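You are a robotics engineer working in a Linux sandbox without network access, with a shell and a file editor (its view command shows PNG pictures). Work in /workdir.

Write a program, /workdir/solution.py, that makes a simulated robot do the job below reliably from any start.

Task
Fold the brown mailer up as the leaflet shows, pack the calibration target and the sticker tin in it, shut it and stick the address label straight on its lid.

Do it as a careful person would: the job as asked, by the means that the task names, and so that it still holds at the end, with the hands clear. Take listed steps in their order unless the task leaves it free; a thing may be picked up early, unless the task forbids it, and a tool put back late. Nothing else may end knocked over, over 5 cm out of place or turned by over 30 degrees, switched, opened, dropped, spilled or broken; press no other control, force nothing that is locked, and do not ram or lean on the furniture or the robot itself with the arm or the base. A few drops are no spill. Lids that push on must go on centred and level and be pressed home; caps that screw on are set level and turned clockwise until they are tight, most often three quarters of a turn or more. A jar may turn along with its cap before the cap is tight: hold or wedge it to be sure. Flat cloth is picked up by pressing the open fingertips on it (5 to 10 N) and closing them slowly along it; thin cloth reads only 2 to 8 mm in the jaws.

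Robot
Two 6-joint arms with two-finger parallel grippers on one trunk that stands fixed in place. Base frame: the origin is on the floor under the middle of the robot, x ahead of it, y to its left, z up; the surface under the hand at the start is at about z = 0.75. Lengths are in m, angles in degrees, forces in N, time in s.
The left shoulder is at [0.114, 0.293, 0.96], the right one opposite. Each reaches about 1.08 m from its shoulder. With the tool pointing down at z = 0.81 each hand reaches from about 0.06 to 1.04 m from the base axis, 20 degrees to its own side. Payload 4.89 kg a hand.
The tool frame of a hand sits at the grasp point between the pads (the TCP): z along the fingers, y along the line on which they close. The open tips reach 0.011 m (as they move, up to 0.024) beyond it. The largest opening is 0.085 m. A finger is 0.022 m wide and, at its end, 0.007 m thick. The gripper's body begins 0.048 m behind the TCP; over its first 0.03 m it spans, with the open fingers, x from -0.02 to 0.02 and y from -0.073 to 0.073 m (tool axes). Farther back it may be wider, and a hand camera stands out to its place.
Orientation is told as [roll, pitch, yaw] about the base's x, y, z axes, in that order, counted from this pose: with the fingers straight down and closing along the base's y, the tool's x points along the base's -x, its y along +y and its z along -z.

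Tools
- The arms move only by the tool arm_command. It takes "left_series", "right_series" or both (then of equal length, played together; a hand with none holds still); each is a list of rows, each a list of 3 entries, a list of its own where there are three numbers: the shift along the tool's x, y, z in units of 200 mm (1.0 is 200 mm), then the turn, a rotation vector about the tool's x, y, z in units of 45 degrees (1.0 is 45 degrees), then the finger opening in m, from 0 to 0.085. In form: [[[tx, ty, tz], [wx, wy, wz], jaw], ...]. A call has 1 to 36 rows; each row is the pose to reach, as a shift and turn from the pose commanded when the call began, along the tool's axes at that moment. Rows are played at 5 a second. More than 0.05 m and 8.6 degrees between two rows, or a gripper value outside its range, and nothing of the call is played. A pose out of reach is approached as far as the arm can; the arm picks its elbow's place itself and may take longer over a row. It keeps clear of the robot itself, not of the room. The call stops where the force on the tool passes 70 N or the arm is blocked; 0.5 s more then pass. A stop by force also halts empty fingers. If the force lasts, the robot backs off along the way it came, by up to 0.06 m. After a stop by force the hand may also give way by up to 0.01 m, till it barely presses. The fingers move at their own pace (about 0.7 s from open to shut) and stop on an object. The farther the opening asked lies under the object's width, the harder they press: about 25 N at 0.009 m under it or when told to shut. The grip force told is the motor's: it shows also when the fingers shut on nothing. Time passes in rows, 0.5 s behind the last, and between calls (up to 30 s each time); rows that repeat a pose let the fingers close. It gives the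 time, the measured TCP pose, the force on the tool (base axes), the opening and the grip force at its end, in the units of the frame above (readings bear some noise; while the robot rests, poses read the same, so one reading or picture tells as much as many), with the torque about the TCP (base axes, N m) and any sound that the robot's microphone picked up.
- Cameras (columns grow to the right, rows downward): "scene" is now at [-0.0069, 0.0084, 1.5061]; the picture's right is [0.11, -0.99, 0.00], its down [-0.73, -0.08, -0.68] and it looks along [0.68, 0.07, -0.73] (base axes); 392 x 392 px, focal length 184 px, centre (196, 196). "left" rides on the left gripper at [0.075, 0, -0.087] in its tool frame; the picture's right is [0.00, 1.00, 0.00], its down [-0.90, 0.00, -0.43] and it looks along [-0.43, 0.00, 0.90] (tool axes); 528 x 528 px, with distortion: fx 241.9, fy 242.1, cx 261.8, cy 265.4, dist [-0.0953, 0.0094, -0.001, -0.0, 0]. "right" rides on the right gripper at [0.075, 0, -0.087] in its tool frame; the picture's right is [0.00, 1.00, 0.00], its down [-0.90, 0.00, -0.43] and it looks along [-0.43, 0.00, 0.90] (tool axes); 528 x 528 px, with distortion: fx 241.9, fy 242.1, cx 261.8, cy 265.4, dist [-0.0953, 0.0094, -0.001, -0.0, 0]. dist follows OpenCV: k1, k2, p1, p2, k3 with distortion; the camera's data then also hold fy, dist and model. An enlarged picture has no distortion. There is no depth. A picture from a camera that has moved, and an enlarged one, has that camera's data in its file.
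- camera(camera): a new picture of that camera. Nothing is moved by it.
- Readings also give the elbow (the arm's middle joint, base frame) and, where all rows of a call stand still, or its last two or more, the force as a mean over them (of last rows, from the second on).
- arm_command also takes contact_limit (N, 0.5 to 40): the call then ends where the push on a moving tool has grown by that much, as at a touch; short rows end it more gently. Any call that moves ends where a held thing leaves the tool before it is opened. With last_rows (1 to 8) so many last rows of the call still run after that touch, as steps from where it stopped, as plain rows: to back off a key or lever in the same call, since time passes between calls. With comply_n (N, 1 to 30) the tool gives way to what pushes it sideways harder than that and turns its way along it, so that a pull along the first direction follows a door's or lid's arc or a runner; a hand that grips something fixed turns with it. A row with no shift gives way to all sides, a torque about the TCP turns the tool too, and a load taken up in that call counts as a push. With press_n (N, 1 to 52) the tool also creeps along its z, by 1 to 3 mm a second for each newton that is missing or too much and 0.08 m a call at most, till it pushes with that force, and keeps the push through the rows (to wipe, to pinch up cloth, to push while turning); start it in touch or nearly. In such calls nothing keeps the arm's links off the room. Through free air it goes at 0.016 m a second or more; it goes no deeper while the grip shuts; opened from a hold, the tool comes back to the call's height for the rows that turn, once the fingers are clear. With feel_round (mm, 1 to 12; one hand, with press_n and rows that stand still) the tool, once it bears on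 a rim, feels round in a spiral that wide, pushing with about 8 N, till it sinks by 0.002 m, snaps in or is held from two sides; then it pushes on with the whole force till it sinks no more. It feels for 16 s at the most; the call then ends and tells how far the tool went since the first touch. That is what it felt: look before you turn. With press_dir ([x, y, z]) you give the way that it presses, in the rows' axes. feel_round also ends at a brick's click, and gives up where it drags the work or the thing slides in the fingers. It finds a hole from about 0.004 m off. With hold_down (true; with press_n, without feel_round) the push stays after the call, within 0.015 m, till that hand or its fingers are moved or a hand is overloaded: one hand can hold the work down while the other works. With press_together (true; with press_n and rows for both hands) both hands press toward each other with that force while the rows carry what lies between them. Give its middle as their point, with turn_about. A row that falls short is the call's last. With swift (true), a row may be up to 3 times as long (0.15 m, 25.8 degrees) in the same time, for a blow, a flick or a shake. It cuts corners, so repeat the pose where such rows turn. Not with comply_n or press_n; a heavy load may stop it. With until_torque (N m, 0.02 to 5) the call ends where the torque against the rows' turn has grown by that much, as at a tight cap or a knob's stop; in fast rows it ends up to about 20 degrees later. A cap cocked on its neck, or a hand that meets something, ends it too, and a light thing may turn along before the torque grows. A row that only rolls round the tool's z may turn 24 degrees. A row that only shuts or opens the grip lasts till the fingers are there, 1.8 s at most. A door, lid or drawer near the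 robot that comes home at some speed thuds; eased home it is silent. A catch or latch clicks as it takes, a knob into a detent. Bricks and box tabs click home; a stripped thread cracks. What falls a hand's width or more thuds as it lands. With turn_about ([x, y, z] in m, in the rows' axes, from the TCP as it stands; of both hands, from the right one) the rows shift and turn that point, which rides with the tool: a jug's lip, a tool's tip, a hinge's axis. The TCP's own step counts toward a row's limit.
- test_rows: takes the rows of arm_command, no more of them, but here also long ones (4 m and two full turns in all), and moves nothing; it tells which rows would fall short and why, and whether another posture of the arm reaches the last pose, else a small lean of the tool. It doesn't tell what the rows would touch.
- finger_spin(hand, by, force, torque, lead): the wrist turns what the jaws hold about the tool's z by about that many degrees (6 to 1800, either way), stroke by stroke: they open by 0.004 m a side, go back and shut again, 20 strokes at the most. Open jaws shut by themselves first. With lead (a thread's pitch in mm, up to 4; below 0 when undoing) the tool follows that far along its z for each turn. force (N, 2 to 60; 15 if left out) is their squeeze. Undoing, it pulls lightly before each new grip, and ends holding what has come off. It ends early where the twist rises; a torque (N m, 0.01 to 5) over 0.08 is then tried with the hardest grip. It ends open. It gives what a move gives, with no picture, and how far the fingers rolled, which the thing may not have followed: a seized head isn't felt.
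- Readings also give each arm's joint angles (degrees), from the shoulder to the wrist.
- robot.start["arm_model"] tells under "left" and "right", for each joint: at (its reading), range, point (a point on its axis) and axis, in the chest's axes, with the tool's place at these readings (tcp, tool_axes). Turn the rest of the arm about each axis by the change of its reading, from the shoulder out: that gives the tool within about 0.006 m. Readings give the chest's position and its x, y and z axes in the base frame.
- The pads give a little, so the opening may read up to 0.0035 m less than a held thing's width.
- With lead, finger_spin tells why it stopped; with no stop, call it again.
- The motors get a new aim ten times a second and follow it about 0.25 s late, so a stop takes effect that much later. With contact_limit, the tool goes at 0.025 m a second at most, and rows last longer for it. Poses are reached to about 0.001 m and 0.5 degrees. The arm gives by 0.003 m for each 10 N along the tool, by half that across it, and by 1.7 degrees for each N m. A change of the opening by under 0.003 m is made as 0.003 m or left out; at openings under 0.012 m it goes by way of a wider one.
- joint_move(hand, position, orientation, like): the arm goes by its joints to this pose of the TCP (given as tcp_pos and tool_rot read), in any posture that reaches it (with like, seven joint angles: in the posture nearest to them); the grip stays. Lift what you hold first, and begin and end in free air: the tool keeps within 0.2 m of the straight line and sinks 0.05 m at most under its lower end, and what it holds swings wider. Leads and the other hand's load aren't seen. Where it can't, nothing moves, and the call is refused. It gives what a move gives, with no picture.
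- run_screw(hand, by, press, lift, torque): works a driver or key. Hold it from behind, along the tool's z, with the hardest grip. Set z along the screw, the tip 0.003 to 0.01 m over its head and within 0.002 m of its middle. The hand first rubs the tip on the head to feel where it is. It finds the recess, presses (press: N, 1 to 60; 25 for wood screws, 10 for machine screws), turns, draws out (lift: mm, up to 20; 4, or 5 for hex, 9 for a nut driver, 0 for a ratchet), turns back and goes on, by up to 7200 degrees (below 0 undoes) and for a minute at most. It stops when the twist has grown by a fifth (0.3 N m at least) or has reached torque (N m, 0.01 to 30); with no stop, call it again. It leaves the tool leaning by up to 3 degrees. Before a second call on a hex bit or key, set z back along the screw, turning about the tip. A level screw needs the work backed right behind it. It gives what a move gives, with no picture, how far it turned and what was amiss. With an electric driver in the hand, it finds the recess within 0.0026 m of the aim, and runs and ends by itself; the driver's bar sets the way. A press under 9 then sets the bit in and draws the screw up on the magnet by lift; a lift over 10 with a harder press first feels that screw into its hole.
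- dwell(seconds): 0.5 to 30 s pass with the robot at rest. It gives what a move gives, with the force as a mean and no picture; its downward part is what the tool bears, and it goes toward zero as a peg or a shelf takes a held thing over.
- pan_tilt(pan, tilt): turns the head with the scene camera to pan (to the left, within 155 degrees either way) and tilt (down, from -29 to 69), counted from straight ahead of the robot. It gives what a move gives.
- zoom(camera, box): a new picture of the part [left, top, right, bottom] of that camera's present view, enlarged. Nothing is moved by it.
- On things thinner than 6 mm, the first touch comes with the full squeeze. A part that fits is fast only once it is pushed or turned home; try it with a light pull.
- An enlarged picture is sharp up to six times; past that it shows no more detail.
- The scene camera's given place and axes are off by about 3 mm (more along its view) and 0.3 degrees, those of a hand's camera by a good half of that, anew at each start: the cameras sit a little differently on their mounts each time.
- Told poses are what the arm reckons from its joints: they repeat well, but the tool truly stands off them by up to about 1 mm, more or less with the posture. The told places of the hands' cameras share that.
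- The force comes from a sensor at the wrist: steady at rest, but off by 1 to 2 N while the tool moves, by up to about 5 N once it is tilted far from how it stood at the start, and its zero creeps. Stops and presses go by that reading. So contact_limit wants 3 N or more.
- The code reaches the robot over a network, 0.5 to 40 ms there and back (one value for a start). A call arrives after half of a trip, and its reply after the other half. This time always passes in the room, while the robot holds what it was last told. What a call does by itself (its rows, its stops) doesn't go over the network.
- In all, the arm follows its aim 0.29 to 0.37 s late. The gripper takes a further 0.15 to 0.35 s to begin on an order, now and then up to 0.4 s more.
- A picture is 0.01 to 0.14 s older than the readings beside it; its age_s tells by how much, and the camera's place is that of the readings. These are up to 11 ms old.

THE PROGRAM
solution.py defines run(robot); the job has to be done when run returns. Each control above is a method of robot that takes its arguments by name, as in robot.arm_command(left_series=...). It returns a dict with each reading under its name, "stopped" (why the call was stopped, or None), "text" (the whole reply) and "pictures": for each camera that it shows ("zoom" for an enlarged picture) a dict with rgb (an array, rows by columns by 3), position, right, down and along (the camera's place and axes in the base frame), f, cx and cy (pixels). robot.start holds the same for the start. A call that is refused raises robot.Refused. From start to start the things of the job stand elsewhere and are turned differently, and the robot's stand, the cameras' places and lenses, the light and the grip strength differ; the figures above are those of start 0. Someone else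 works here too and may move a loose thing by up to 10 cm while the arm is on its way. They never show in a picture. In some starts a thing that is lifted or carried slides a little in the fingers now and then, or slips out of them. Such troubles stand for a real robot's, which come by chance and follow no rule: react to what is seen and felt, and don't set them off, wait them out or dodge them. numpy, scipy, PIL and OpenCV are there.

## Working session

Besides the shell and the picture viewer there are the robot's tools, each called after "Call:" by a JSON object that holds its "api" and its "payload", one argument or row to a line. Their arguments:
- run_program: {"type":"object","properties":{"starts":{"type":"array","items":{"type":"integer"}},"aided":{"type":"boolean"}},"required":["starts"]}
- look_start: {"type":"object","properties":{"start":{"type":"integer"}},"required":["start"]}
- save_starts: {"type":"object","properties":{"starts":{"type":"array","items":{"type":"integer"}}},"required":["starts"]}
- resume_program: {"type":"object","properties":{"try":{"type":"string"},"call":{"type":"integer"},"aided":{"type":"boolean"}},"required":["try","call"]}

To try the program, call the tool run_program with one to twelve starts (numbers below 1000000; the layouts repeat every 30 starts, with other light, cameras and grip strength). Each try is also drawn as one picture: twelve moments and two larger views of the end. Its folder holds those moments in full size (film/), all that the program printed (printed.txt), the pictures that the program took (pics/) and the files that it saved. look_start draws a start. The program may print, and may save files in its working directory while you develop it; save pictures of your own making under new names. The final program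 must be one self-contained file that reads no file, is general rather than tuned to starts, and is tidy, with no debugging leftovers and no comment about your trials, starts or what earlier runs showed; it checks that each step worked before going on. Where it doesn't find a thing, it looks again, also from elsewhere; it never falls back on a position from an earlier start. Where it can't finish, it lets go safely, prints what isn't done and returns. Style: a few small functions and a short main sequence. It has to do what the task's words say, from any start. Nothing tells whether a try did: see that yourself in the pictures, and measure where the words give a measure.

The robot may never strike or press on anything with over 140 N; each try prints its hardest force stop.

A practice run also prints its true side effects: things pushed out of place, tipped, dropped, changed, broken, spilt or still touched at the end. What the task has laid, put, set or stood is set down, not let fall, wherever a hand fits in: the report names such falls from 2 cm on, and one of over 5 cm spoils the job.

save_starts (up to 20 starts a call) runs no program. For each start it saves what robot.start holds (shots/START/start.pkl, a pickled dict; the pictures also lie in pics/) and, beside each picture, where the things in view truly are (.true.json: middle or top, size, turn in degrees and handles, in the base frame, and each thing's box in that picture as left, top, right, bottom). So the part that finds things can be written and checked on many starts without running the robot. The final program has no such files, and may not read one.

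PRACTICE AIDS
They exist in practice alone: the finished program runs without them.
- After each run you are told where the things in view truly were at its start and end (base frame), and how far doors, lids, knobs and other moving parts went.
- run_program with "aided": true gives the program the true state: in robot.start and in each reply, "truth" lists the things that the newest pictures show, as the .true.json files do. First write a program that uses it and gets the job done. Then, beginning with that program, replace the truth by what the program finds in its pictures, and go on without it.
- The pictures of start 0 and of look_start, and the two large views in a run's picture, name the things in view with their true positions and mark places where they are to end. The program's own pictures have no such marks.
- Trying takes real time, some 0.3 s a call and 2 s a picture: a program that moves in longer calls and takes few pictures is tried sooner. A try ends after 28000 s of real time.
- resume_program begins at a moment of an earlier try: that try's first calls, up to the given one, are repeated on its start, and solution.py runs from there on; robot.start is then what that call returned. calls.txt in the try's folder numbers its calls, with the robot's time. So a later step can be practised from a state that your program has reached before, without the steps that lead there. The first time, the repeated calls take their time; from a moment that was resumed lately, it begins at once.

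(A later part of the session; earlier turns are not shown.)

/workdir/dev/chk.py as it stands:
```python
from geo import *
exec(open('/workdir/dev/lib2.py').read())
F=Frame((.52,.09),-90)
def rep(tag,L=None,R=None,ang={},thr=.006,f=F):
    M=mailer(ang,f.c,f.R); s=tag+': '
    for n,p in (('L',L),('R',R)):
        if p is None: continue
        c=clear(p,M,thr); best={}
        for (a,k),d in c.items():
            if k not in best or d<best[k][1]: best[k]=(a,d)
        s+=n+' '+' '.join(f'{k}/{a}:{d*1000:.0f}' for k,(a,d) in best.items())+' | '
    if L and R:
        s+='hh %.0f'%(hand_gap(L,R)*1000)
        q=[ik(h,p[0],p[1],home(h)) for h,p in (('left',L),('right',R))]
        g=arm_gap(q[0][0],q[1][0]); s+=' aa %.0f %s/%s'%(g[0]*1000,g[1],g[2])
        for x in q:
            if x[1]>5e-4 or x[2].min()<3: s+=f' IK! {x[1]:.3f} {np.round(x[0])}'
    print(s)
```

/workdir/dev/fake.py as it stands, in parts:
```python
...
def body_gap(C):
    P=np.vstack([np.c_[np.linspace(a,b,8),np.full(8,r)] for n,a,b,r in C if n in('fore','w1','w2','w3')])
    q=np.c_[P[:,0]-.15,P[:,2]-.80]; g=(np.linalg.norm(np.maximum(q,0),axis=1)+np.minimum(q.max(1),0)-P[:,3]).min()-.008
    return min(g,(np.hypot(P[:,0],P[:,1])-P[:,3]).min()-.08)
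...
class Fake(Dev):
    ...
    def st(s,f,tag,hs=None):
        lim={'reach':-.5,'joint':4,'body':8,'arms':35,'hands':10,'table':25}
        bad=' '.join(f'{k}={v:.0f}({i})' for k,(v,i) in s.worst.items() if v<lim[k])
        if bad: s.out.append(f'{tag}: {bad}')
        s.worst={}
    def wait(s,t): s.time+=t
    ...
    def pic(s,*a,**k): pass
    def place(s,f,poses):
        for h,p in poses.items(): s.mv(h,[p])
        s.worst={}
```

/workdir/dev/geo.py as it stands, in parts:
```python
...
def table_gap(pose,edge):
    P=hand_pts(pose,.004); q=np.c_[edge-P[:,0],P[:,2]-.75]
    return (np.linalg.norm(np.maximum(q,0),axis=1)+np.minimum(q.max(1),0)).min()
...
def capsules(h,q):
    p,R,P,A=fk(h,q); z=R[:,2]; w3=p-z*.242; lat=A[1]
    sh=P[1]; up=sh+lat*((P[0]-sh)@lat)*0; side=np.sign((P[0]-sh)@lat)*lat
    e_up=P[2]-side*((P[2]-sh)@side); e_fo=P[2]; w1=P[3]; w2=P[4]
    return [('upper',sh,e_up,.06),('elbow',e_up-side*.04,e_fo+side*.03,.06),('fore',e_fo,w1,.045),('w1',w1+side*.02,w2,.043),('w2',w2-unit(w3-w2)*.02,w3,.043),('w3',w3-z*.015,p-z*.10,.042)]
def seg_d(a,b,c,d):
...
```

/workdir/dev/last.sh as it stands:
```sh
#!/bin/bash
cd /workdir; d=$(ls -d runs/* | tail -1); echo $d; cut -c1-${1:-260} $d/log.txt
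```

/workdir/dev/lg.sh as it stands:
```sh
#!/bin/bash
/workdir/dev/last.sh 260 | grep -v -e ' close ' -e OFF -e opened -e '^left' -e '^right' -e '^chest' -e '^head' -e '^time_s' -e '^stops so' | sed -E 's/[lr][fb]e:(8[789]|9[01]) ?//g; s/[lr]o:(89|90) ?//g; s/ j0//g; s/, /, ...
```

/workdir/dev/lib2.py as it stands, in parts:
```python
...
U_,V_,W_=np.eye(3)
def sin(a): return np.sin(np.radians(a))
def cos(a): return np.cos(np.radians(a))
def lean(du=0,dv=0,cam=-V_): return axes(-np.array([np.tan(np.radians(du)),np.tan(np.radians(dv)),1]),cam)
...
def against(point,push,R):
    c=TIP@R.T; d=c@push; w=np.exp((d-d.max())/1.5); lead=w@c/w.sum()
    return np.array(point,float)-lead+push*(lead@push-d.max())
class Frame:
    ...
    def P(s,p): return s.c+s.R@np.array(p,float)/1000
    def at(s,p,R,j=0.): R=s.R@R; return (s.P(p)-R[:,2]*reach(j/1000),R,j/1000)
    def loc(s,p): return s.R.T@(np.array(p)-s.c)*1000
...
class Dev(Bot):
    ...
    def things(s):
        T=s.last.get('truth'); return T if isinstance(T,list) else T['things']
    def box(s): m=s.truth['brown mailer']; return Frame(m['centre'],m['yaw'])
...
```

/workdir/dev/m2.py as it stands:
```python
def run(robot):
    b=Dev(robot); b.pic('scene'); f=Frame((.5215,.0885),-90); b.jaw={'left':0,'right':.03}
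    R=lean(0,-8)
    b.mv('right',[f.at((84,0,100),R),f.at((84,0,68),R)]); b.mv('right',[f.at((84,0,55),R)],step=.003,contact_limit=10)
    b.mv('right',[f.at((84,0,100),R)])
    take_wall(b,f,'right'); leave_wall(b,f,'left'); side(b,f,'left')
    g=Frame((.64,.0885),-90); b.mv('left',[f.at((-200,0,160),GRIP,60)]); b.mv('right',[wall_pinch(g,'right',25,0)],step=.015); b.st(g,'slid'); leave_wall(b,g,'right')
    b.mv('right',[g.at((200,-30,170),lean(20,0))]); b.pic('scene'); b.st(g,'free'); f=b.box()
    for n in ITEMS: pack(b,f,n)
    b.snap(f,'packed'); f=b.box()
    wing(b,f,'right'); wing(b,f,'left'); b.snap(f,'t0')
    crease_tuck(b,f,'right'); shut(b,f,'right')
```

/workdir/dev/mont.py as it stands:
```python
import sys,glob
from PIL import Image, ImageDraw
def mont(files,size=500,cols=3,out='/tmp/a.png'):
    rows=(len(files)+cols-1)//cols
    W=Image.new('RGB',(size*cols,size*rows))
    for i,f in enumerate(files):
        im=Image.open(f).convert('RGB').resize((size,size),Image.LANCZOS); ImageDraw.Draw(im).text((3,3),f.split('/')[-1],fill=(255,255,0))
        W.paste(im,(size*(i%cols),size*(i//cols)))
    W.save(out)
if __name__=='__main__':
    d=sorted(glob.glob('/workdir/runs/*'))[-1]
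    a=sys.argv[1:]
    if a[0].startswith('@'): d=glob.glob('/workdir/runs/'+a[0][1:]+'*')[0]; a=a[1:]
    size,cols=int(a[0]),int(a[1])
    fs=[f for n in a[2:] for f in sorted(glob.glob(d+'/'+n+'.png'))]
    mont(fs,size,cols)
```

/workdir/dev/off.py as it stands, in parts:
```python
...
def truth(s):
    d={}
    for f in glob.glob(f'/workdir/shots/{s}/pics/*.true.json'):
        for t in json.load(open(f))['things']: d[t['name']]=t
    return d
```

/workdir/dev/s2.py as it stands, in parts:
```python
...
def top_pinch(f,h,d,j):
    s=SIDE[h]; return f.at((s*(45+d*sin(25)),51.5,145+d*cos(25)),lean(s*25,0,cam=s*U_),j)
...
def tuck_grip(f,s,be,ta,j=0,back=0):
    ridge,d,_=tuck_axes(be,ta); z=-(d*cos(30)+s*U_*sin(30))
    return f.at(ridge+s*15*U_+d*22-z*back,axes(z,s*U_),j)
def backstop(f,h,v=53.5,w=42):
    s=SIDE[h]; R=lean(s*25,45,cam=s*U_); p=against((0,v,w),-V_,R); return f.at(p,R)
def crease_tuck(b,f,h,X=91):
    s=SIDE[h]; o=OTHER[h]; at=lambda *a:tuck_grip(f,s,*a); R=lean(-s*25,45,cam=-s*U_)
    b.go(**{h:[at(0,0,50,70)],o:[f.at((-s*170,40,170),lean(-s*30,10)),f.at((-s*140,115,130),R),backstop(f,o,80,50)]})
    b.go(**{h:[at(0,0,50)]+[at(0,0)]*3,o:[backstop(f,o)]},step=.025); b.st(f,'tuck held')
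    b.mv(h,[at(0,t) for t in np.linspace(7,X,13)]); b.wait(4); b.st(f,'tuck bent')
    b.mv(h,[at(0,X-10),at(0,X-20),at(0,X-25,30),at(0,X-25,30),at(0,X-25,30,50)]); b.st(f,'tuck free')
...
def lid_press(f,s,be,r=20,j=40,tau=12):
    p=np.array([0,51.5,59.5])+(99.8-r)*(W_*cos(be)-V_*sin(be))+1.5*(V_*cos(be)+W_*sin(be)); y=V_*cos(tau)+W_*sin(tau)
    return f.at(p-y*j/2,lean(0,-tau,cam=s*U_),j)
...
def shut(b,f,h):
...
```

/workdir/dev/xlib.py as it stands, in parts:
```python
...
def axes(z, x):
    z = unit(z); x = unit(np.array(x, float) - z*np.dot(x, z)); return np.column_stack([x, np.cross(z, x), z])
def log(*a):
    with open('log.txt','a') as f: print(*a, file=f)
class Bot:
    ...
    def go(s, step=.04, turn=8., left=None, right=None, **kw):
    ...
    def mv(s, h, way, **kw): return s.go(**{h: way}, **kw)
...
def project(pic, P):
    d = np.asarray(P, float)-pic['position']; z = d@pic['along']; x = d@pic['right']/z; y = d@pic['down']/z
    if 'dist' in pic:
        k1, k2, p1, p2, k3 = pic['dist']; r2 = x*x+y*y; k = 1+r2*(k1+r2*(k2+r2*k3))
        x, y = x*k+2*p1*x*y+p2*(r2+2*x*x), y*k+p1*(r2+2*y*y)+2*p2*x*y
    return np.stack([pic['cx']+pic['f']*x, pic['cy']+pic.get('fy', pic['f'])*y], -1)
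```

```bash
cd /workdir/dev; python3 - <<'E'
s=open('s2.py').read()
s=s.replace("R=lean(s*25,45,cam=s*U_); p=against((0,v,w),-V_,R)","R=lean(s*55,38); p=against((0,v,w),-V_,R)")
s=s.replace("R=lean(-s*25,45,cam=-s*U_)","R=lean(-s*50,25)")
s=s.replace("f.at((-s*140,115,130),R),backstop(f,o,80,50)","f.at((-s*120,100,110),R),backstop(f,o,75,50)")
open('s2.py','w').write(s)
open('m3.py','w').write('''def run(robot):
    b=Dev(robot); b.pic('scene'); f=b.box(); b.st(f,'begin')
    crease_tuck(b,f,'right',89); shut(b,f,'right')
''')
E
cat > /tmp/t.py <<'E'
import sys; sys.path.insert(0,'/workdir/dev')
from chk import *
from fake import *
exec(open('/workdir/dev/s1.py').read()); exec(open('/workdir/dev/s2.py').read())
f=Frame((.64,.0885),-90)
b=Fake(); b.place(f,{'left':f.at((-150,-10,170),lean(-30,-15)),'right':top_pinch(f,'right',90,45)})
crease_tuck(b,f,'right',89); shut(b,f,'right'); print(b.out,b.time)
E
python3 /tmp/t.py; ./mk.sh xlib.py lib2.py s1.py s2.py m3.py; cat mk.sh
```

```text
['tuck bent: table=19(r)'] 46.00000000000001
#!/bin/bash
cd /workdir/dev; cat "$@" > ../solution.py
```

Call:
{"api": "resume_program", "payload": {
  "try": "runs/029_start4",
  "call": 135,
  "aided": true
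}}

```text
start 4: the program crashed; ended at 313 s after 4 calls; force stops 0; side effects: pk mailer back is still touched; pk mailer flap is still touched; picture: runs/030_start4/film.png
truly, at the start (base frame, m): brown mailer middle [0.635, 0.08, 0.751], turned -104.0 degrees; calibration target middle [0.701, 0.436, 0.766], turned -68.0 degrees; brown mailer inside top [0.639, 0.079, 0.753], turned -104.0 degrees; sticker tin middle [0.783, 0.462, 0.766], turned -80.0 degrees; address label middle [0.649, -0.209, 0.825], turned -128.0 degrees; brown mailer right inner wall middle [0.591, -0.096, 0.751], turned to -0.0 degrees (shut 90.0, open 0.0); brown mailer right wall top middle [0.599, -0.066, 0.751], turned to -0.0 degrees (shut 90.0, open 0.0); brown mailer right outer wall middle [0.606, -0.034, 0.751], turned to -0.0 degrees (shut 90.0, open 0.0); label feeder middle [0.697, -0.247, 0.787], turned -128.0 degrees; brown mailer right front ear middle [0.532, -0.005, 0.751], turned to -0.0 degrees (shut 90.0, open 0.0); brown mailer right back ear middle [0.686, -0.044, 0.751], turned to 0.0 degrees (shut 90.0, open 0.0); kitting board middle [0.738, 0.448, 0.754], turned -73.0 degrees; brown mailer left inner wall middle [0.679, 0.256, 0.751], turned to -0.0 degrees (shut 90.0, open 0.0); brown mailer right lid wing middle [0.766, -0.054, 0.751], turned to 0.0 degrees (shut 90.0, open 0.0); brown mailer front wall middle [0.557, 0.099, 0.751], turned to 0.0 degrees (shut 90.0, open 0.0); brown mailer left wall top middle [0.671, 0.225, 0.751], turned to -0.0 degrees (shut 90.0, open 0.0)
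truly, at the end (base frame, m): brown mailer middle [0.643, 0.087, 0.752], turned -90.0 degrees; calibration target middle [0.642, 0.119, 0.761], turned 1.0 degrees; brown mailer inside top [0.647, 0.087, 0.753], turned -90.0 degrees; sticker tin middle [0.643, 0.05, 0.762], turned 1.0 degrees; brown mailer tuck flap middle [0.668, 0.088, 0.911], turned to 86.7 degrees (shut 90.0, open 0.0); brown mailer back wall middle [0.695, 0.088, 0.781], turned to 89.8 degrees (shut 90.0, open 0.0); brown mailer lid middle [0.694, 0.088, 0.86], turned to 0.6 degrees (shut 90.0, open 0.0); brown mailer right lid wing middle [0.674, 0.013, 0.86], turned to 97.7 degrees (shut 90.0, open 0.0); brown mailer left back ear middle [0.671, 0.173, 0.779], turned to 89.4 degrees (shut 90.0, open 0.0); brown mailer left lid wing middle [0.672, 0.163, 0.86], turned to 93.7 degrees (shut 90.0, open 0.0); brown mailer left inner wall middle [0.642, 0.169, 0.782], turned to 90.9 degrees (shut 90.0, open 0.0); brown mailer left wall top middle [0.642, 0.173, 0.81], turned to 88.4 degrees (shut 90.0, open 0.0); brown mailer left outer wall middle [0.642, 0.176, 0.781], turned to 89.5 degrees (shut 90.0, open 0.0); brown mailer right wall top middle [0.644, 0.002, 0.81], turned to 88.1 degrees (shut 90.0, open 0.0); brown mailer right inner wall middle [0.644, 0.006, 0.782], turned to 91.2 degrees (shut 90.0, open 0.0); brown mailer left front ear middle [0.613, 0.172, 0.779], turned to 89.4 degrees (shut 90.0, open 0.0)
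truly, parts that move: brown mailer right inner wall turns from 90 (shut) to 0 (open) degrees: -0 at the start, -0 to 98.8 on the way, 91.2 at the end; brown mailer right wall top turns from 90 (shut) to 0 (open) degrees: -0 at the start, -0 to 88.1 on the way, 88.1 at the end; brown mailer right outer wall turns from 90 (shut) to 0 (open) degrees: -0 at the start, -0 to 89.6 on the way, 89.5 at the end; brown mailer right front ear turns from 90 (shut) to 0 (open) degrees: -0 at the start, -0 to 89.4 on the way, 89.4 at the end; brown mailer right back ear turns from 90 (shut) to 0 (open) degrees: 0 at the start, 0 to 0 on the way, 0 at the end; brown mailer left inner wall turns from 90 (shut) to 0 (open) degrees: -0 at the start, -0 to 108.4 on the way, 90.9 at the end; brown mailer right lid wing turns from 90 (shut) to 0 (open) degrees: 0 at the start, 0 to 170.5 on the way, 97.7 at the end; brown mailer front wall turns from 90 (shut) to 0 (open) degrees: 0 at the start, 0 to 90.2 on the way, 90.2 at the end
stop
```

```bash
cd /workdir; tail -40 runs/030_start4/log.txt | cut -c1-400
```

```text
#1 304s begin L[-151, -11, 170] F[1, 2, -1] j0 R[83, 51, 226] F[0, 0, 0] j45 llw:94 rlw:98 lt:88 lo:90 li:91 lfe:89 lbe:89 rt:88 ri:91 [([0, 0, 1], 0.0, 0)]
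#3 309s tuck held L[3, 64, 40] F[6, 1, -4] j0 R[15, 51, 181] F[0, 1, 2] j3 b:90 lbe:89 llw:94 li:91 lt:88 rlw:98 lo:90 ri:91 rt:88 [([0, -1, 2], 0.0, 0)]
  [3] the right forearm leant on something, up to 29 N | stopped in row 13 (right hand): the arm was blocked (forearm on something outside); the commanded pose is now the measured one
time_s: 312.8
left_tcp_pos: [0.7156, 0.1025, 0.8022]
left_tool_rot: [-57.5, 13.7, -19.9]
left_wrist_force: [1.3, -5.2, -4.2]
left_ft_torque: [-0.02, 0.2, -0.39]
left_width: 0.0
left_grip_force: 16.9
left_joint angles: [0.2, 54.9, 0.0, 68.4, 85.5, 41.4, -29.8]
left_elbow: [0.4069, 0.412, 1.2049]
right_tcp_pos: [0.6498, 0.0605, 0.9114]
right_tool_rot: [-88.1, -1.2, 120.3]
right_wrist_force: [-0.4, 1.0, 2.6]
right_ft_torque: [-0.09, 0.7, -0.03]
right_width: 0.0032
right_grip_force: 21.9
right_joint angles: [28.4, 58.1, 0.0, 100.8, 246.9, 88.1, -88.9]
right_elbow: [0.374, -0.242, 1.1848]
right joints allow a turn about the tool's z of: [260.0, -80.0]
the right forearm leant on something, up to 29 N
chest position: [0.0, -0.0001, 0.9599]
chest axes: [[1.0, 0.0, 0.0], [0.0, 1.0, 0.0], [0.0, 0.0, 1.0]]
head pan, tilt: [5.8, 45.0]
stops so far: 1
stopped in row 13 (right hand): the arm was blocked (forearm on something outside); the commanded pose is now the measured one
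```

```bash
cd /workdir; ls runs/030_start4/film; python3 - <<'E'
from PIL import Image
import glob
f=sorted(glob.glob('/workdir/runs/030_start4/film/*.png'))[-1]
im=Image.open(f); print(f,im.size)
w,h=im.size
im.crop((int(w*.35),int(h*.35),int(w*.85),int(h*.85))).resize((900,900),Image.LANCZOS).save('/tmp/a.png')
E
```

```text
00_181s.png
01_190s.png
02_202s.png
03_213s.png
04_225s.png
05_239s.png
06_254s.png
07_270s.png
08_285s.png
09_302s.png
10_304s.png
11_313s.png
/workdir/runs/030_start4/film/11_313s.png (640, 400)
```

View /tmp/a.png

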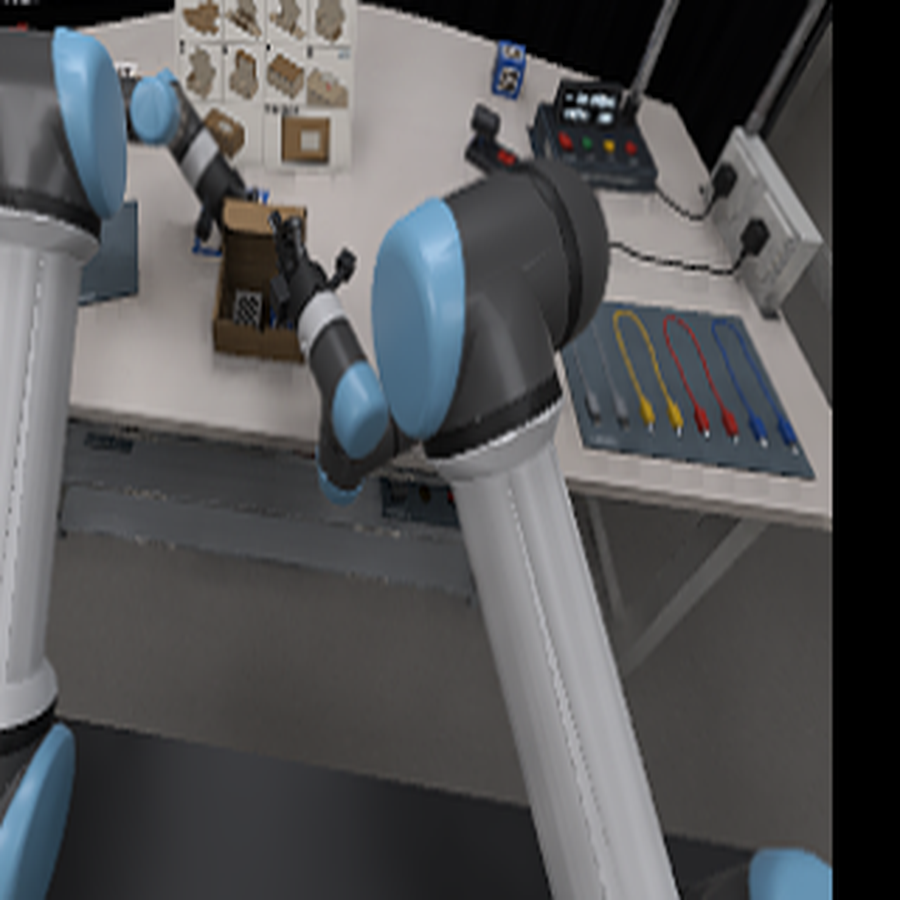

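```bash
cd /workdir/dev; tail -3 ../runs/030_start4/calls.txt; sed -i "s/('fore',e_fo,w1,.045),('w1',w1+side\*.02,w2,.043)/('fore',e_fo,w1,.045),('w1',w1+side*.02,w2,.043)/" geo.py
python3 - <<'E'
s=open('fake.py').read()
s=s.replace("""    P=np.vstack([np.c_[np.linspace(a,b,8),np.full(8,r)] for n,a,b,r in C if n in('fore','w1','w2','w3')])
    q=np.c_[edge""","""    P=np.vstack([np.c_[np.linspace(a,b,8),np.full(8,{'fore':.068,'w1':.06,'w2':.055,'w3':.045}[n])] for n,a,b,r in C if n in('fore','w1','w2','w3')])
    q=np.c_[edge""").replace("'table':25","'table':15")
open('fake.py','w').write(s)
open('m3.py','w').write('''def run(robot):
    b=Dev(robot); f=Frame((.642,.0875),-90); h='right'; at=lambda *a:tuck_grip(f,1,*a); X=87; b.jaw={'left':0,'right':0}
    b.mv(h,[at(0,X)]); b.wait(3)
    b.mv(h,[at(0,X-10),at(0,X-20),at(0,X-25,30),at(0,X-25,30),at(0,X-25,30,50)]); b.st(f,'tuck free')
    shut(b,f,'right')
''')
E
./mk.sh xlib.py lib2.py s1.py s2.py m3.py
```

```text
137 306.7 s arm_command
138 309.2 s arm_command
139 312.8 s arm_command
```

Call:
{"api": "resume_program", "payload": {
  "try": "runs/030_start4",
  "call": 139,
  "aided": true
}}

```text
start 4: the program ran to its end; ended at 351 s after 16 calls; force stops 0; side effects: none; picture: runs/031_start4/film.png
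truly, at the start (base frame, m): brown mailer middle [0.635, 0.08, 0.751], turned -104.0 degrees; calibration target middle [0.701, 0.436, 0.766], turned -68.0 degrees; brown mailer inside top [0.639, 0.079, 0.753], turned -104.0 degrees; sticker tin middle [0.783, 0.462, 0.766], turned -80.0 degrees; address label middle [0.649, -0.209, 0.825], turned -128.0 degrees; brown mailer right inner wall middle [0.591, -0.096, 0.751], turned to -0.0 degrees (shut 90.0, open 0.0); brown mailer right wall top middle [0.599, -0.066, 0.751], turned to -0.0 degrees (shut 90.0, open 0.0); brown mailer right outer wall middle [0.606, -0.034, 0.751], turned to -0.0 degrees (shut 90.0, open 0.0); label feeder middle [0.697, -0.247, 0.787], turned -128.0 degrees; brown mailer right front ear middle [0.532, -0.005, 0.751], turned to -0.0 degrees (shut 90.0, open 0.0); brown mailer right back ear middle [0.686, -0.044, 0.751], turned to 0.0 degrees (shut 90.0, open 0.0); kitting board middle [0.738, 0.448, 0.754], turned -73.0 degrees; brown mailer left inner wall middle [0.679, 0.256, 0.751], turned to -0.0 degrees (shut 90.0, open 0.0); brown mailer right lid wing middle [0.766, -0.054, 0.751], turned to 0.0 degrees (shut 90.0, open 0.0); brown mailer front wall middle [0.557, 0.099, 0.751], turned to 0.0 degrees (shut 90.0, open 0.0); brown mailer left wall top middle [0.671, 0.225, 0.751], turned to -0.0 degrees (shut 90.0, open 0.0)
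truly, at the end (base frame, m): brown mailer middle [0.632, 0.088, 0.751], turned -90.0 degrees; calibration target middle [0.631, 0.121, 0.761], turned 0.0 degrees; brown mailer inside top [0.636, 0.088, 0.753], turned -90.0 degrees; sticker tin middle [0.632, 0.05, 0.761], turned 1.0 degrees; address label middle [0.649, -0.209, 0.825], turned -128.0 degrees; brown mailer back wall middle [0.683, 0.088, 0.781], turned to 91.2 degrees (shut 90.0, open 0.0); brown mailer lid middle [0.632, 0.088, 0.807], turned to 91.5 degrees (shut 90.0, open 0.0); brown mailer front wall middle [0.58, 0.088, 0.78], turned to 89.3 degrees (shut 90.0, open 0.0); brown mailer tuck flap middle [0.583, 0.088, 0.779], turned to 88.0 degrees (shut 90.0, open 0.0); brown mailer left lid wing middle [0.633, 0.164, 0.786], turned to 93.6 degrees (shut 90.0, open 0.0); brown mailer right wall top middle [0.632, 0.003, 0.81], turned to 88.1 degrees (shut 90.0, open 0.0); brown mailer left wall top middle [0.632, 0.173, 0.81], turned to 88.4 degrees (shut 90.0, open 0.0); brown mailer left inner wall middle [0.632, 0.17, 0.782], turned to 90.9 degrees (shut 90.0, open 0.0); brown mailer left outer wall middle [0.632, 0.177, 0.781], turned to 89.5 degrees (shut 90.0, open 0.0); brown mailer right lid wing middle [0.633, 0.014, 0.786], turned to 97.6 degrees (shut 90.0, open 0.0); brown mailer right inner wall middle [0.632, 0.007, 0.782], turned to 91.2 degrees (shut 90.0, open 0.0)
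truly, parts that move: brown mailer right inner wall turns from 90 (shut) to 0 (open) degrees: -0 at the start, -0 to 91.2 on the way, 91.2 at the end; brown mailer right wall top turns from 90 (shut) to 0 (open) degrees: -0 at the start, -0 to 88.1 on the way, 88.1 at the end; brown mailer right outer wall turns from 90 (shut) to 0 (open) degrees: -0 at the start, -0 to 89.5 on the way, 89.5 at the end; brown mailer right front ear turns from 90 (shut) to 0 (open) degrees: -0 at the start, -0 to -0 on the way, -0 at the end; brown mailer right back ear turns from 90 (shut) to 0 (open) degrees: 0 at the start, 0 to 0 on the way, 0 at the end; brown mailer left inner wall turns from 90 (shut) to 0 (open) degrees: -0 at the start, -0 to 90.9 on the way, 90.9 at the end; brown mailer right lid wing turns from 90 (shut) to 0 (open) degrees: 0 at the start, 0 to 97.7 on the way, 97.6 at the end; brown mailer front wall turns from 90 (shut) to 0 (open) degrees: 0 at the start, 0 to 90.2 on the way, 89.3 at the end
```

```bash
cd /workdir; sh dev/lg.sh; python3 dev/mont.py 550 2 t2 t3
```

```text
runs/031_start4
#3 320s tuck free L[3,64,40] F[6,1,-4] R[40,-6,190] F[-1,1,1] j30 b:90 tf:49 llw:94 li:91 lt:88 rlw:98 ri:91 rt:88 f:90 [([-1,1,1],0.0,0)]
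#4 322s over tuck L[3,64,40] F[6,0,-4] R[1,54,181] F[0,0,0] j40 b:90 tf:49 llw:94 li:91 lt:88 rlw:98 ri:91 rt:88 f:90 [([-1,1,1],0.0,0)]
#5 324s closing (18,92) L[3,64,40] F[6,0,-4] R[0,13,148] F[1,0,4] j40 tf:85 b:91 l:19 llw:94 li:91 rlw:98 lt:88 ri:91 rt:88 f:90 [([-1,1,1],0.0,0)]
#6 327s closing (49,112) L[3,65,40] F[6,2,-4] R[-1,-17,101] F[-2,-3,4] j41 tf:101 b:91 l:50 rlw:98 llw:94 f:90 li:91 lt:88 rt:88 ri:91 [([-2,3,1],0.0,0)]
#7 328s closing (58,116) L[3,65,40] F[6,3,-4] R[-1,-20,90] F[0,-4,3] j41 tf:106 b:91 l:58 f:90 rlw:98 llw:94 li:91 lt:88 rt:88 ri:91 [([-2,3,1],0.0,0)]
#8 329s closing (69,108) L[3,64,39] F[6,0,-4] R[0,-27,76] F[-1,1,3] j41 tf:105 b:91 l:66 f:89 rlw:98 llw:94 rt:88 li:91 lt:88 ri:91 [([-2,2,1],0.0,0)]
#11 332s pressed L[3,64,40] F[5,0,-4] R[0,-49,55] F[0,0,2] j40 b:91 tf:90 l:90 f:89 rlw:98 llw:94 rt:88 lt:88 ri:91 li:91 [([-1,-10,1],0.0,0)]
#13 340s pressed L[3,64,40] F[6,0,-4] R[0,-48,53] F[1,-1,10] j41 b:91 f:89 l:92 tf:88 rlw:98 llw:94 rt:88 lt:88 ri:91 li:91 [([-1,-10,1],0.0,0)]
#14 342s shut L[3,64,40] F[6,0,-4] R[0,-36,96] F[0,0,-1] j40 b:91 l:92 f:89 tf:88 llw:94 rt:88 lt:88 li:91 rlw:98 ri:91 [([-1,-10,1],0.0,0)]
#16 351s later L[3,64,40] F[6,1,-4] R[0,-37,96] F[0,0,-1] j40 b:91 l:92 f:89 tf:88 llw:94 rt:88 lt:88 li:91 rlw:98 ri:91 [([-1,-10,1],0.0,0)]
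```

View /tmp/a.png

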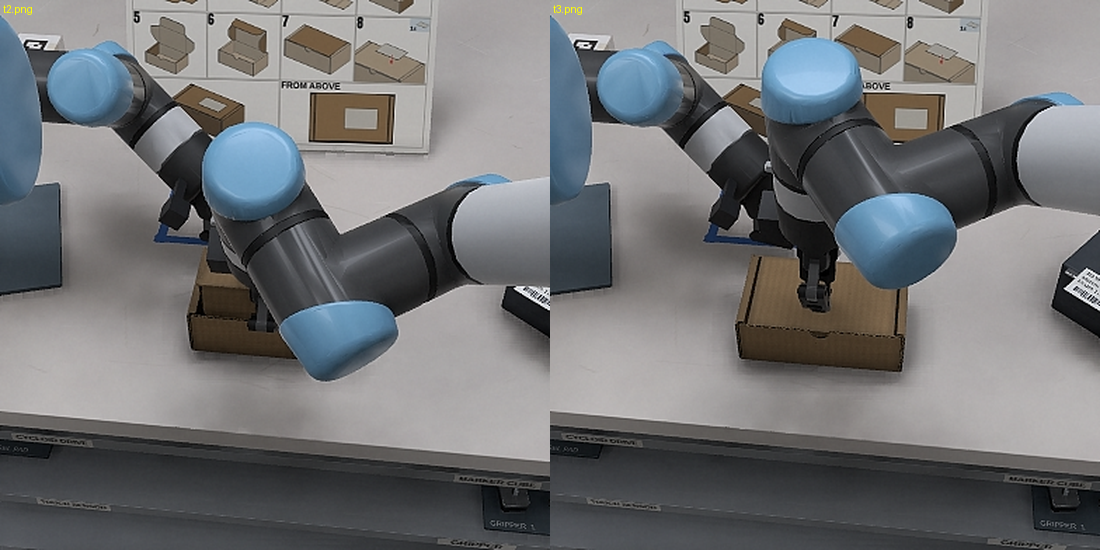

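```bash
cd /workdir/dev; tail -2 ../runs/031_start4/calls.txt
cat > m3.py <<'E'
def run(robot):
    b=Dev(robot); f=Frame((.642,.0875),-90); b.jaw={'left':0,'right':.04}
    g=Frame((.649,-.209),-128)
    b.go(left=[backstop(f,'left',80,50),f.at((-150,100,130),lean(-40,20))],right=[f.at((0,-36,170),lean(0,-10,cam=U_),40),f.at((150,-50,200),lean(0,-10),40),g.at((0,-30,170),lean(0,-20),40)])
    b.pic('right','a0'); b.pic('right','a1',[130,130,400,400])
    b.mv('right',[g.at((0,-90,90),lean(0,-65),60)]); b.pic('right','a2'); b.pic('right','a3',[150,200,380,430])
    b.mv('right',[g.at((0,-110,150),lean(0,-40),60),g.at((90,-50,110),lean(50,-10,cam=W_),60)]); b.pic('right','a4'); b.pic('right','a5',[150,150,380,380])
    log(b.things())
E
./mk.sh xlib.py lib2.py s1.py s2.py m3.py
cat > /tmp/t.py <<'E'
import sys; sys.path.insert(0,'/workdir/dev')
from chk import *
from fake import *
exec(open('/workdir/dev/s1.py').read()); exec(open('/workdir/dev/s2.py').read())
f=Frame((.64,.0885),-90); g=Frame((.649,-.209),-128)
b=Fake(); b.place(f,{'left':backstop(f,'left'),'right':lid_press(f,1,60)})
b.go(left=[backstop(f,'left',80,50),f.at((-150,100,130),lean(-40,20))],right=[f.at((0,-36,170),lean(0,-10,cam=U_),40),f.at((150,-50,200),lean(0,-10),40),g.at((0,-30,170),lean(0,-20),40)]); b.st(f,'a')
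b.mv('right',[g.at((0,-90,90),lean(0,-65),60)]); b.st(f,'b')
b.mv('right',[g.at((0,-110,150),lean(0,-40),60),g.at((90,-50,110),lean(50,-10,cam=W_),60)]); b.st(f,'c')
print(b.out,b.time)
E
python3 /tmp/t.py
```

```text
154 350.6 s dwell
155 350.6 s zoom
[] 16.1
```

Call:
{"api": "resume_program", "payload": {
  "try": "runs/031_start4",
  "call": 155,
  "aided": true
}}

```text
start 4: the program ran to its end; ended at 363 s after 9 calls; force stops 0; side effects: none; picture: runs/032_start4/film.png
truly, at the start (base frame, m): brown mailer middle [0.635, 0.08, 0.751], turned -104.0 degrees; calibration target middle [0.701, 0.436, 0.766], turned -68.0 degrees; brown mailer inside top [0.639, 0.079, 0.753], turned -104.0 degrees; sticker tin middle [0.783, 0.462, 0.766], turned -80.0 degrees; address label middle [0.649, -0.209, 0.825], turned -128.0 degrees; brown mailer right inner wall middle [0.591, -0.096, 0.751], turned to -0.0 degrees (shut 90.0, open 0.0); brown mailer right wall top middle [0.599, -0.066, 0.751], turned to -0.0 degrees (shut 90.0, open 0.0); brown mailer right outer wall middle [0.606, -0.034, 0.751], turned to -0.0 degrees (shut 90.0, open 0.0); label feeder middle [0.697, -0.247, 0.787], turned -128.0 degrees; brown mailer right front ear middle [0.532, -0.005, 0.751], turned to -0.0 degrees (shut 90.0, open 0.0); brown mailer right back ear middle [0.686, -0.044, 0.751], turned to 0.0 degrees (shut 90.0, open 0.0); kitting board middle [0.738, 0.448, 0.754], turned -73.0 degrees; brown mailer left inner wall middle [0.679, 0.256, 0.751], turned to -0.0 degrees (shut 90.0, open 0.0); brown mailer right lid wing middle [0.766, -0.054, 0.751], turned to 0.0 degrees (shut 90.0, open 0.0); brown mailer front wall middle [0.557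, 0.099, 0.751], turned to 0.0 degrees (shut 90.0, open 0.0); brown mailer left wall top middle [0.671, 0.225, 0.751], turned to -0.0 degrees (shut 90.0, open 0.0)
truly, at the end (base frame, m): brown mailer middle [0.632, 0.088, 0.751], turned -90.0 degrees; calibration target middle [0.631, 0.121, 0.761], turned 0.0 degrees; brown mailer inside top [0.636, 0.088, 0.753], turned -90.0 degrees; sticker tin middle [0.632, 0.05, 0.761], turned 1.0 degrees; address label middle [0.649, -0.209, 0.825], turned -128.0 degrees; brown mailer left wall top middle [0.632, 0.173, 0.81], turned to 88.4 degrees (shut 90.0, open 0.0); label feeder middle [0.697, -0.247, 0.787], turned -128.0 degrees; brown mailer left outer wall middle [0.632, 0.177, 0.781], turned to 89.5 degrees (shut 90.0, open 0.0); brown mailer left lid wing middle [0.633, 0.164, 0.786], turned to 93.6 degrees (shut 90.0, open 0.0); brown mailer left inner wall middle [0.632, 0.17, 0.782], turned to 90.9 degrees (shut 90.0, open 0.0); brown mailer back wall middle [0.683, 0.088, 0.781], turned to 91.2 degrees (shut 90.0, open 0.0); brown mailer lid middle [0.632, 0.088, 0.807], turned to 91.5 degrees (shut 90.0, open 0.0); kitting board middle [0.738, 0.448, 0.754], turned -73.0 degrees; brown mailer tuck flap middle [0.583, 0.088, 0.779], turned to 88.0 degrees (shut 90.0, open 0.0); brown mailer front wall middle [0.58, 0.088, 0.78], turned to 89.3 degrees (shut 90.0, open 0.0); brown mailer right wall top middle [0.632, 0.003, 0.81], turned to 88.1 degrees (shut 90.0, open 0.0)
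truly, parts that move: brown mailer right inner wall turns from 90 (shut) to 0 (open) degrees: -0 at the start, -0 to 91.2 on the way, 91.2 at the end; brown mailer right wall top turns from 90 (shut) to 0 (open) degrees: -0 at the start, -0 to 88.1 on the way, 88.1 at the end; brown mailer right outer wall turns from 90 (shut) to 0 (open) degrees: -0 at the start, -0 to 89.5 on the way, 89.5 at the end; brown mailer right front ear turns from 90 (shut) to 0 (open) degrees: -0 at the start, -0 to -0 on the way, -0 at the end; brown mailer right back ear turns from 90 (shut) to 0 (open) degrees: 0 at the start, 0 to 0 on the way, 0 at the end; brown mailer left inner wall turns from 90 (shut) to 0 (open) degrees: -0 at the start, -0 to 90.9 on the way, 90.9 at the end; brown mailer right lid wing turns from 90 (shut) to 0 (open) degrees: 0 at the start, 0 to 97.7 on the way, 97.6 at the end; brown mailer front wall turns from 90 (shut) to 0 (open) degrees: 0 at the start, 0 to 90.2 on the way, 89.3 at the end
```

```bash
cd /workdir; python3 dev/mont.py 528 3 'a?'; grep -o "{'name': 'address label'[^}]*}" runs/032_start4/log.txt
```

```text
{'name': 'address label', 'centre': [0.649, -0.209, 0.825], 'size': [0.07, 0.044, 0.0], 'yaw': -128.0, 'tilt': 0, 'foot_top_z': [0.825, 0.826]}
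```

View /tmp/a.png

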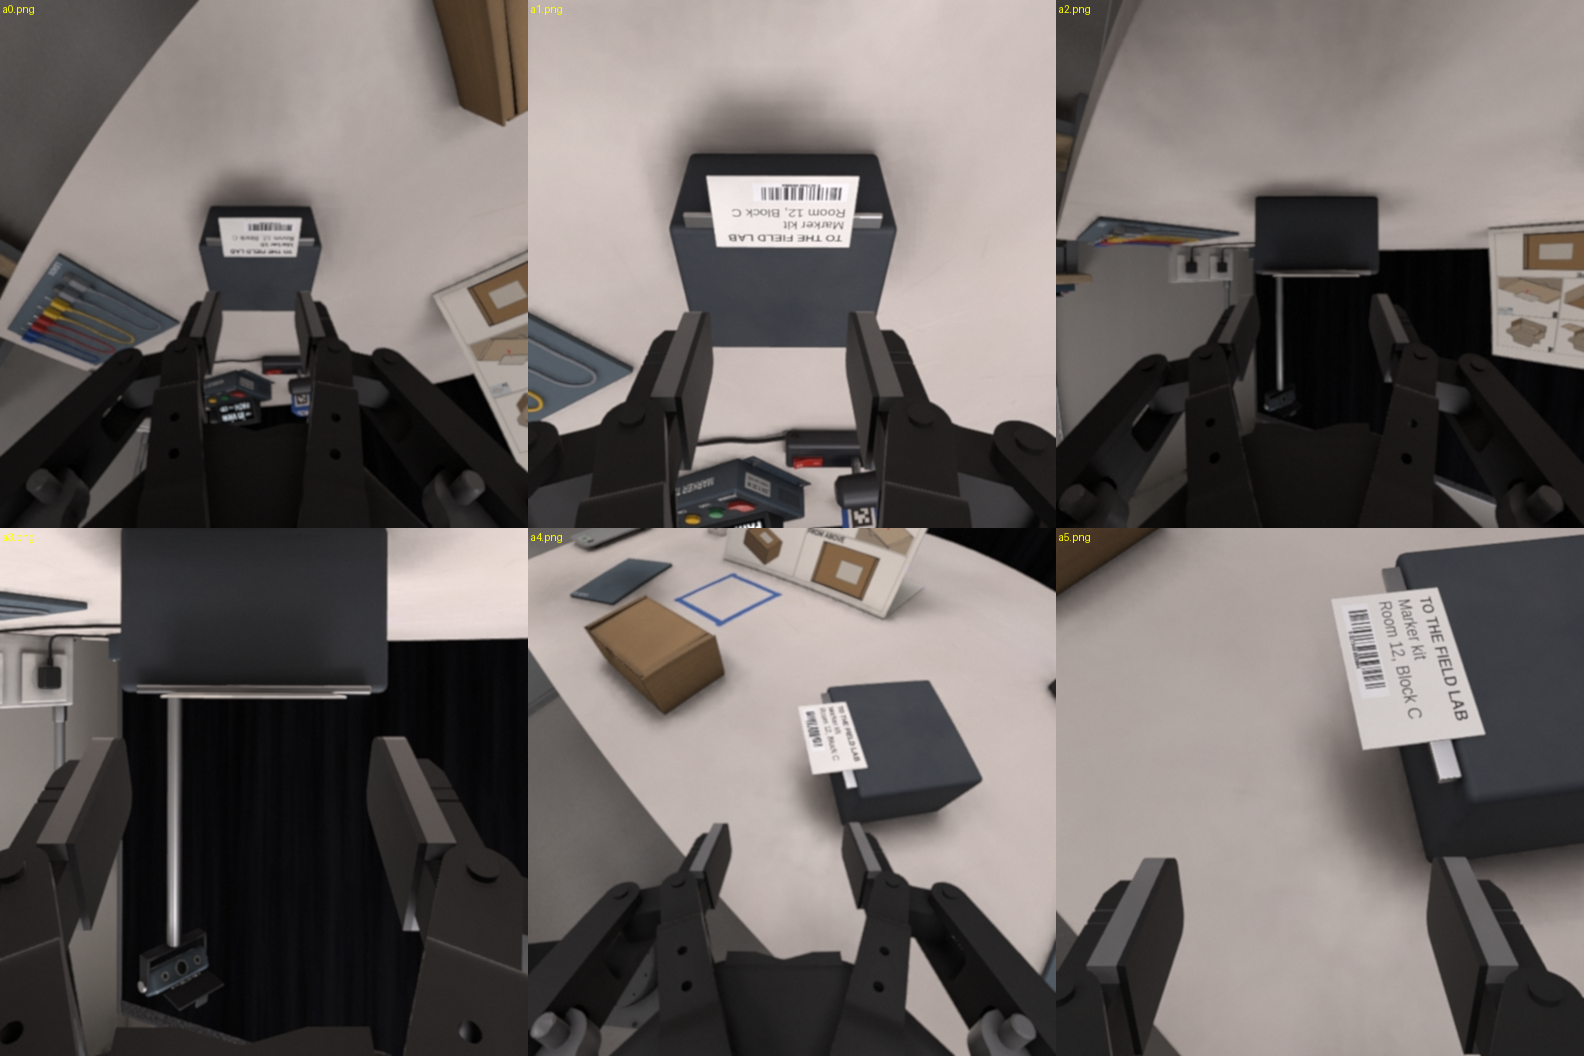

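```bash
cd /workdir/dev; tail -2 ../runs/032_start4/calls.txt; cat > s3.py <<'E'
def label_grip(g,tau,far,j,lift=None,back=0,s=1):
    """pinch pose for a label whose far long edge lies at far=(u,v,w), raised by lift about that edge"""
    lift=tau if lift is None else lift
    z=V_*cos(tau)-W_*sin(tau); near=np.array(far,float)+44*(-V_*cos(lift)+W_*sin(lift))
    return g.at(near+z*(12-back),axes(z,s*U_),j)
def watch(b,h,P,name,r=60):
    pic=b.pic(h); x,y=project(pic,P); b.pic(h,name,[int(x-r),int(y-r),int(x+r),int(y+r)])
def lab(b,f,tag):
    t=b.truth['address label']; log(tag,'label',np.round(f.loc(t['centre']),1),t['yaw']-f.yaw,t['tilt'],t['size'],t['foot_top_z'])
E
cat > m3.py <<'E'
def run(robot):
    b=Dev(robot); f=Frame((.632,.088),-90); b.jaw={'left':0,'right':.06}
    g=Frame((.649,-.209),-128); far=(0,22,75.4); T=27; at=lambda *a:label_grip(g,T,far,*a)
    eye=(np.array([.66,-.05,.93]),axes((.1,-1,-.9),(0,0,1)),0)
    b.go(left=[f.at((-100,50,200),lean(-40,0)),eye],right=[g.at((0,-100,160),lean(0,-45,cam=U_),24),at(24,0,40)])
    b.mv('right',[at(24,0)],step=.01); b.st(g,'around'); watch(b,'left',g.P((0,0,80)),'a0'); lab(b,g,'around')
    b.mv('right',[at(12,0)]*3); b.st(g,'12'); watch(b,'left',g.P((0,0,80)),'a1'); lab(b,g,'12')
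    b.mv('right',[at(12,l) for l in (5,10,15,20)]); b.st(g,'lifted'); watch(b,'left',g.P((0,0,80)),'a2'); lab(b,g,'lifted')
    b.mv('right',[at(0,T)]*4); b.st(g,'shut'); watch(b,'left',g.P((0,0,80)),'a3'); lab(b,g,'shut')
    b.mv('right',[label_grip(g,T,(0,20,85),0)],step=.002); b.st(g,'up'); watch(b,'left',g.P((0,0,80)),'a4'); lab(b,g,'up')
    b.mv('right',[label_grip(g,T,(0,0,115),0)],step=.005); b.st(g,'up'); watch(b,'left',g.P((0,-20,120)),'a5'); lab(b,g,'up')
E
./mk.sh xlib.py lib2.py s1.py s2.py s3.py m3.py
cat > /tmp/t.py <<'E'
import sys; sys.path.insert(0,'/workdir/dev')
from chk import *
from fake import *
for n in 's1','s2','s3','m3': exec(open(f'/workdir/dev/{n}.py').read())
f=Frame((.64,.0885),-90); g=Frame((.649,-.209),-128)
b=Fake(); b.place(f,{'left':f.at((-150,100,130),lean(-40,20)),'right':g.at((90,-50,110),lean(50,-10,cam=W_),60)})
Dev=lambda r:b; watch=lab=lambda *a:None
run(None)
print(b.out,b.time,b.q); print(table_gap(label_grip(g,27,(0,22,75),24,0),.49))
E
python3 /tmp/t.py
```

```text
163 362.6 s camera
164 362.9 s zoom
['around: joint=-156(r5)', '12: joint=-141(r5)', 'lifted: joint=-141(r5)', 'shut: joint=-140(r5)', 'up: joint=-141(r5)', 'up: joint=-143(r5)'] 19.700000000000003 {'left': array([ 14.6319,  35.0153,  95.1476, 151.3897,  45.6991, 119.0599]), 'right': array([ 30.0326,  38.3412, 115.639 , 190.2669, 145.7221, 318.375 ])}
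0.049680825643281024
```

```bash
cd /workdir/dev; sed -i 's/b.jaw={.left.:0,.right.:.06}/b.jaw={"left":0,"right":.04}/' m3.py; sed -i "s/g.at((90,-50,110),lean(50,-10,cam=W_),60)/g.at((0,-30,170),lean(0,-20),40)/" /tmp/t.py; python3 /tmp/t.py; ./mk.sh xlib.py lib2.py s1.py s2.py s3.py m3.py; sed -n '155,158p' ../runs/032_start4/calls.txt
```

```text
[] 15.700000000000001 {'left': array([ 14.6319,  35.0153,  95.1476, 151.3897,  45.6991, 119.0599]), 'right': array([ 30.0326,  38.3412, 115.639 , 190.2669, 145.7221, -41.625 ])}
0.049680825643281024
155 350.6 s zoom
156 355.1 s arm_command
157 355.2 s camera
158 355.4 s zoom
```

Call:
{"api": "resume_program", "payload": {
  "try": "runs/032_start4",
  "call": 157,
  "aided": true
}}

```text
start 4: the program ran to its end; ended at 371 s after 19 calls; force stops 0; side effects: pk label is still touched; picture: runs/033_start4/film.png
truly, at the start (base frame, m): brown mailer middle [0.635, 0.08, 0.751], turned -104.0 degrees; calibration target middle [0.701, 0.436, 0.766], turned -68.0 degrees; brown mailer inside top [0.639, 0.079, 0.753], turned -104.0 degrees; sticker tin middle [0.783, 0.462, 0.766], turned -80.0 degrees; address label middle [0.649, -0.209, 0.825], turned -128.0 degrees; brown mailer right inner wall middle [0.591, -0.096, 0.751], turned to -0.0 degrees (shut 90.0, open 0.0); brown mailer right wall top middle [0.599, -0.066, 0.751], turned to -0.0 degrees (shut 90.0, open 0.0); brown mailer right outer wall middle [0.606, -0.034, 0.751], turned to -0.0 degrees (shut 90.0, open 0.0); label feeder middle [0.697, -0.247, 0.787], turned -128.0 degrees; brown mailer right front ear middle [0.532, -0.005, 0.751], turned to -0.0 degrees (shut 90.0, open 0.0); brown mailer right back ear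 middle [0.686, -0.044, 0.751], turned to 0.0 degrees (shut 90.0, open 0.0); kitting board middle [0.738, 0.448, 0.754], turned -73.0 degrees; brown mailer left inner wall middle [0.679, 0.256, 0.751], turned to -0.0 degrees (shut 90.0, open 0.0); brown mailer right lid wing middle [0.766, -0.054, 0.751], turned to 0.0 degrees (shut 90.0, open 0.0); brown mailer front wall middle [0.557, 0.099, 0.751], turned to 0.0 degrees (shut 90.0, open 0.0); brown mailer left wall top middle [0.671, 0.225, 0.751], turned to -0.0 degrees (shut 90.0, open 0.0)
truly, at the end (base frame, m): address label middle [0.635, -0.198, 0.873], turned -129.0 degrees; brown mailer right wall top middle [0.632, 0.003, 0.81], turned to 88.1 degrees (shut 90.0, open 0.0); label feeder middle [0.697, -0.247, 0.787], turned -128.0 degrees; brown mailer right lid wing middle [0.633, 0.014, 0.786], turned to 97.6 degrees (shut 90.0, open 0.0); brown mailer right outer wall middle [0.632, 0.0, 0.781], turned to 89.5 degrees (shut 90.0, open 0.0); brown mailer lid middle [0.632, 0.088, 0.807], turned to 91.5 degrees (shut 90.0, open 0.0); brown mailer front wall middle [0.58, 0.088, 0.78], turned to 89.3 degrees (shut 90.0, open 0.0); grey plug middle [0.578, -0.52, 0.765], turned -90.0 degrees; grey lead middle [0.676, -0.544, 0.761]; grey plug middle [0.578, -0.568, 0.765], turned -90.0 degrees; leaflet middle [1.053, 0.128, 0.883], turned -86.0 degrees
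truly, parts that move: brown mailer right inner wall turns from 90 (shut) to 0 (open) degrees: -0 at the start, -0 to 91.2 on the way, 91.2 at the end; brown mailer right wall top turns from 90 (shut) to 0 (open) degrees: -0 at the start, -0 to 88.1 on the way, 88.1 at the end; brown mailer right outer wall turns from 90 (shut) to 0 (open) degrees: -0 at the start, -0 to 89.5 on the way, 89.5 at the end; brown mailer right front ear turns from 90 (shut) to 0 (open) degrees: -0 at the start, -0 to 89.4 on the way, 89.4 at the end; brown mailer right back ear turns from 90 (shut) to 0 (open) degrees: 0 at the start, 0 to 0 on the way, 0 at the end; brown mailer left inner wall turns from 90 (shut) to 0 (open) degrees: -0 at the start, -0 to 90.9 on the way, 90.9 at the end; brown mailer right lid wing turns from 90 (shut) to 0 (open) degrees: 0 at the start, 0 to 97.6 on the way, 97.6 at the end; brown mailer front wall turns from 90 (shut) to 0 (open) degrees: 0 at the start, 0 to 89.3 on the way, 89.3 at the end
```

```bash
cd /workdir; sh dev/lg.sh | sed -E 's/ [a-z]+:[0-9]+//g'; python3 dev/mont.py 450 3 'a?'
```

```text
runs/033_start4
#2 360s around L[-119,-78,163] F[2,3,-2] R[0,-11,70] F[0,-1,0] j24 [([-224,-196,1],38.0,0)]
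around label [ 0.  0. 75.] 0.0 0 [0.07,0.044,0.0] [0.825,0.826]
#5 362s 12 L[-119,-78,163] F[1,3,-2] R[0,-11,70] F[0,-1,0] j12 []
12 label [ 0.  0. 74.] 0.0 0 [0.07,0.044,0.0] [0.823,0.826]
#8 364s lifted L[-119,-78,163] F[1,3,-2] R[0,-9,84] F[0,-2,-1] j12 []
lifted label [ 0.8  0.6 80. ] 0.0 7 [0.07,0.044,0.0] [0.825,0.834]
#11 366s shut L[-119,-78,163] F[1,3,-2] R[0,-6,90] F[0,-1,-1] []
shut label [ 0.7  5.6 85. ] -1.0 25 [0.07,0.044,0.0] [0.825,0.844]
#14 368s up L[-119,-78,163] F[2,3,-2] R[0,-9,99] F[0,-1,-1] []
up label [ 1.  2. 93.] -1.0 29 [0.07,0.044,0.0] [0.832,0.854]
#17 371s up L[-119,-78,163] F[1,3,-2] R[0,-29,129] F[0,-1,-1] []
up label [ -0.  -17.8 123. ] -1.0 29 [0.07,0.044,0.0] [0.862,0.884]
```

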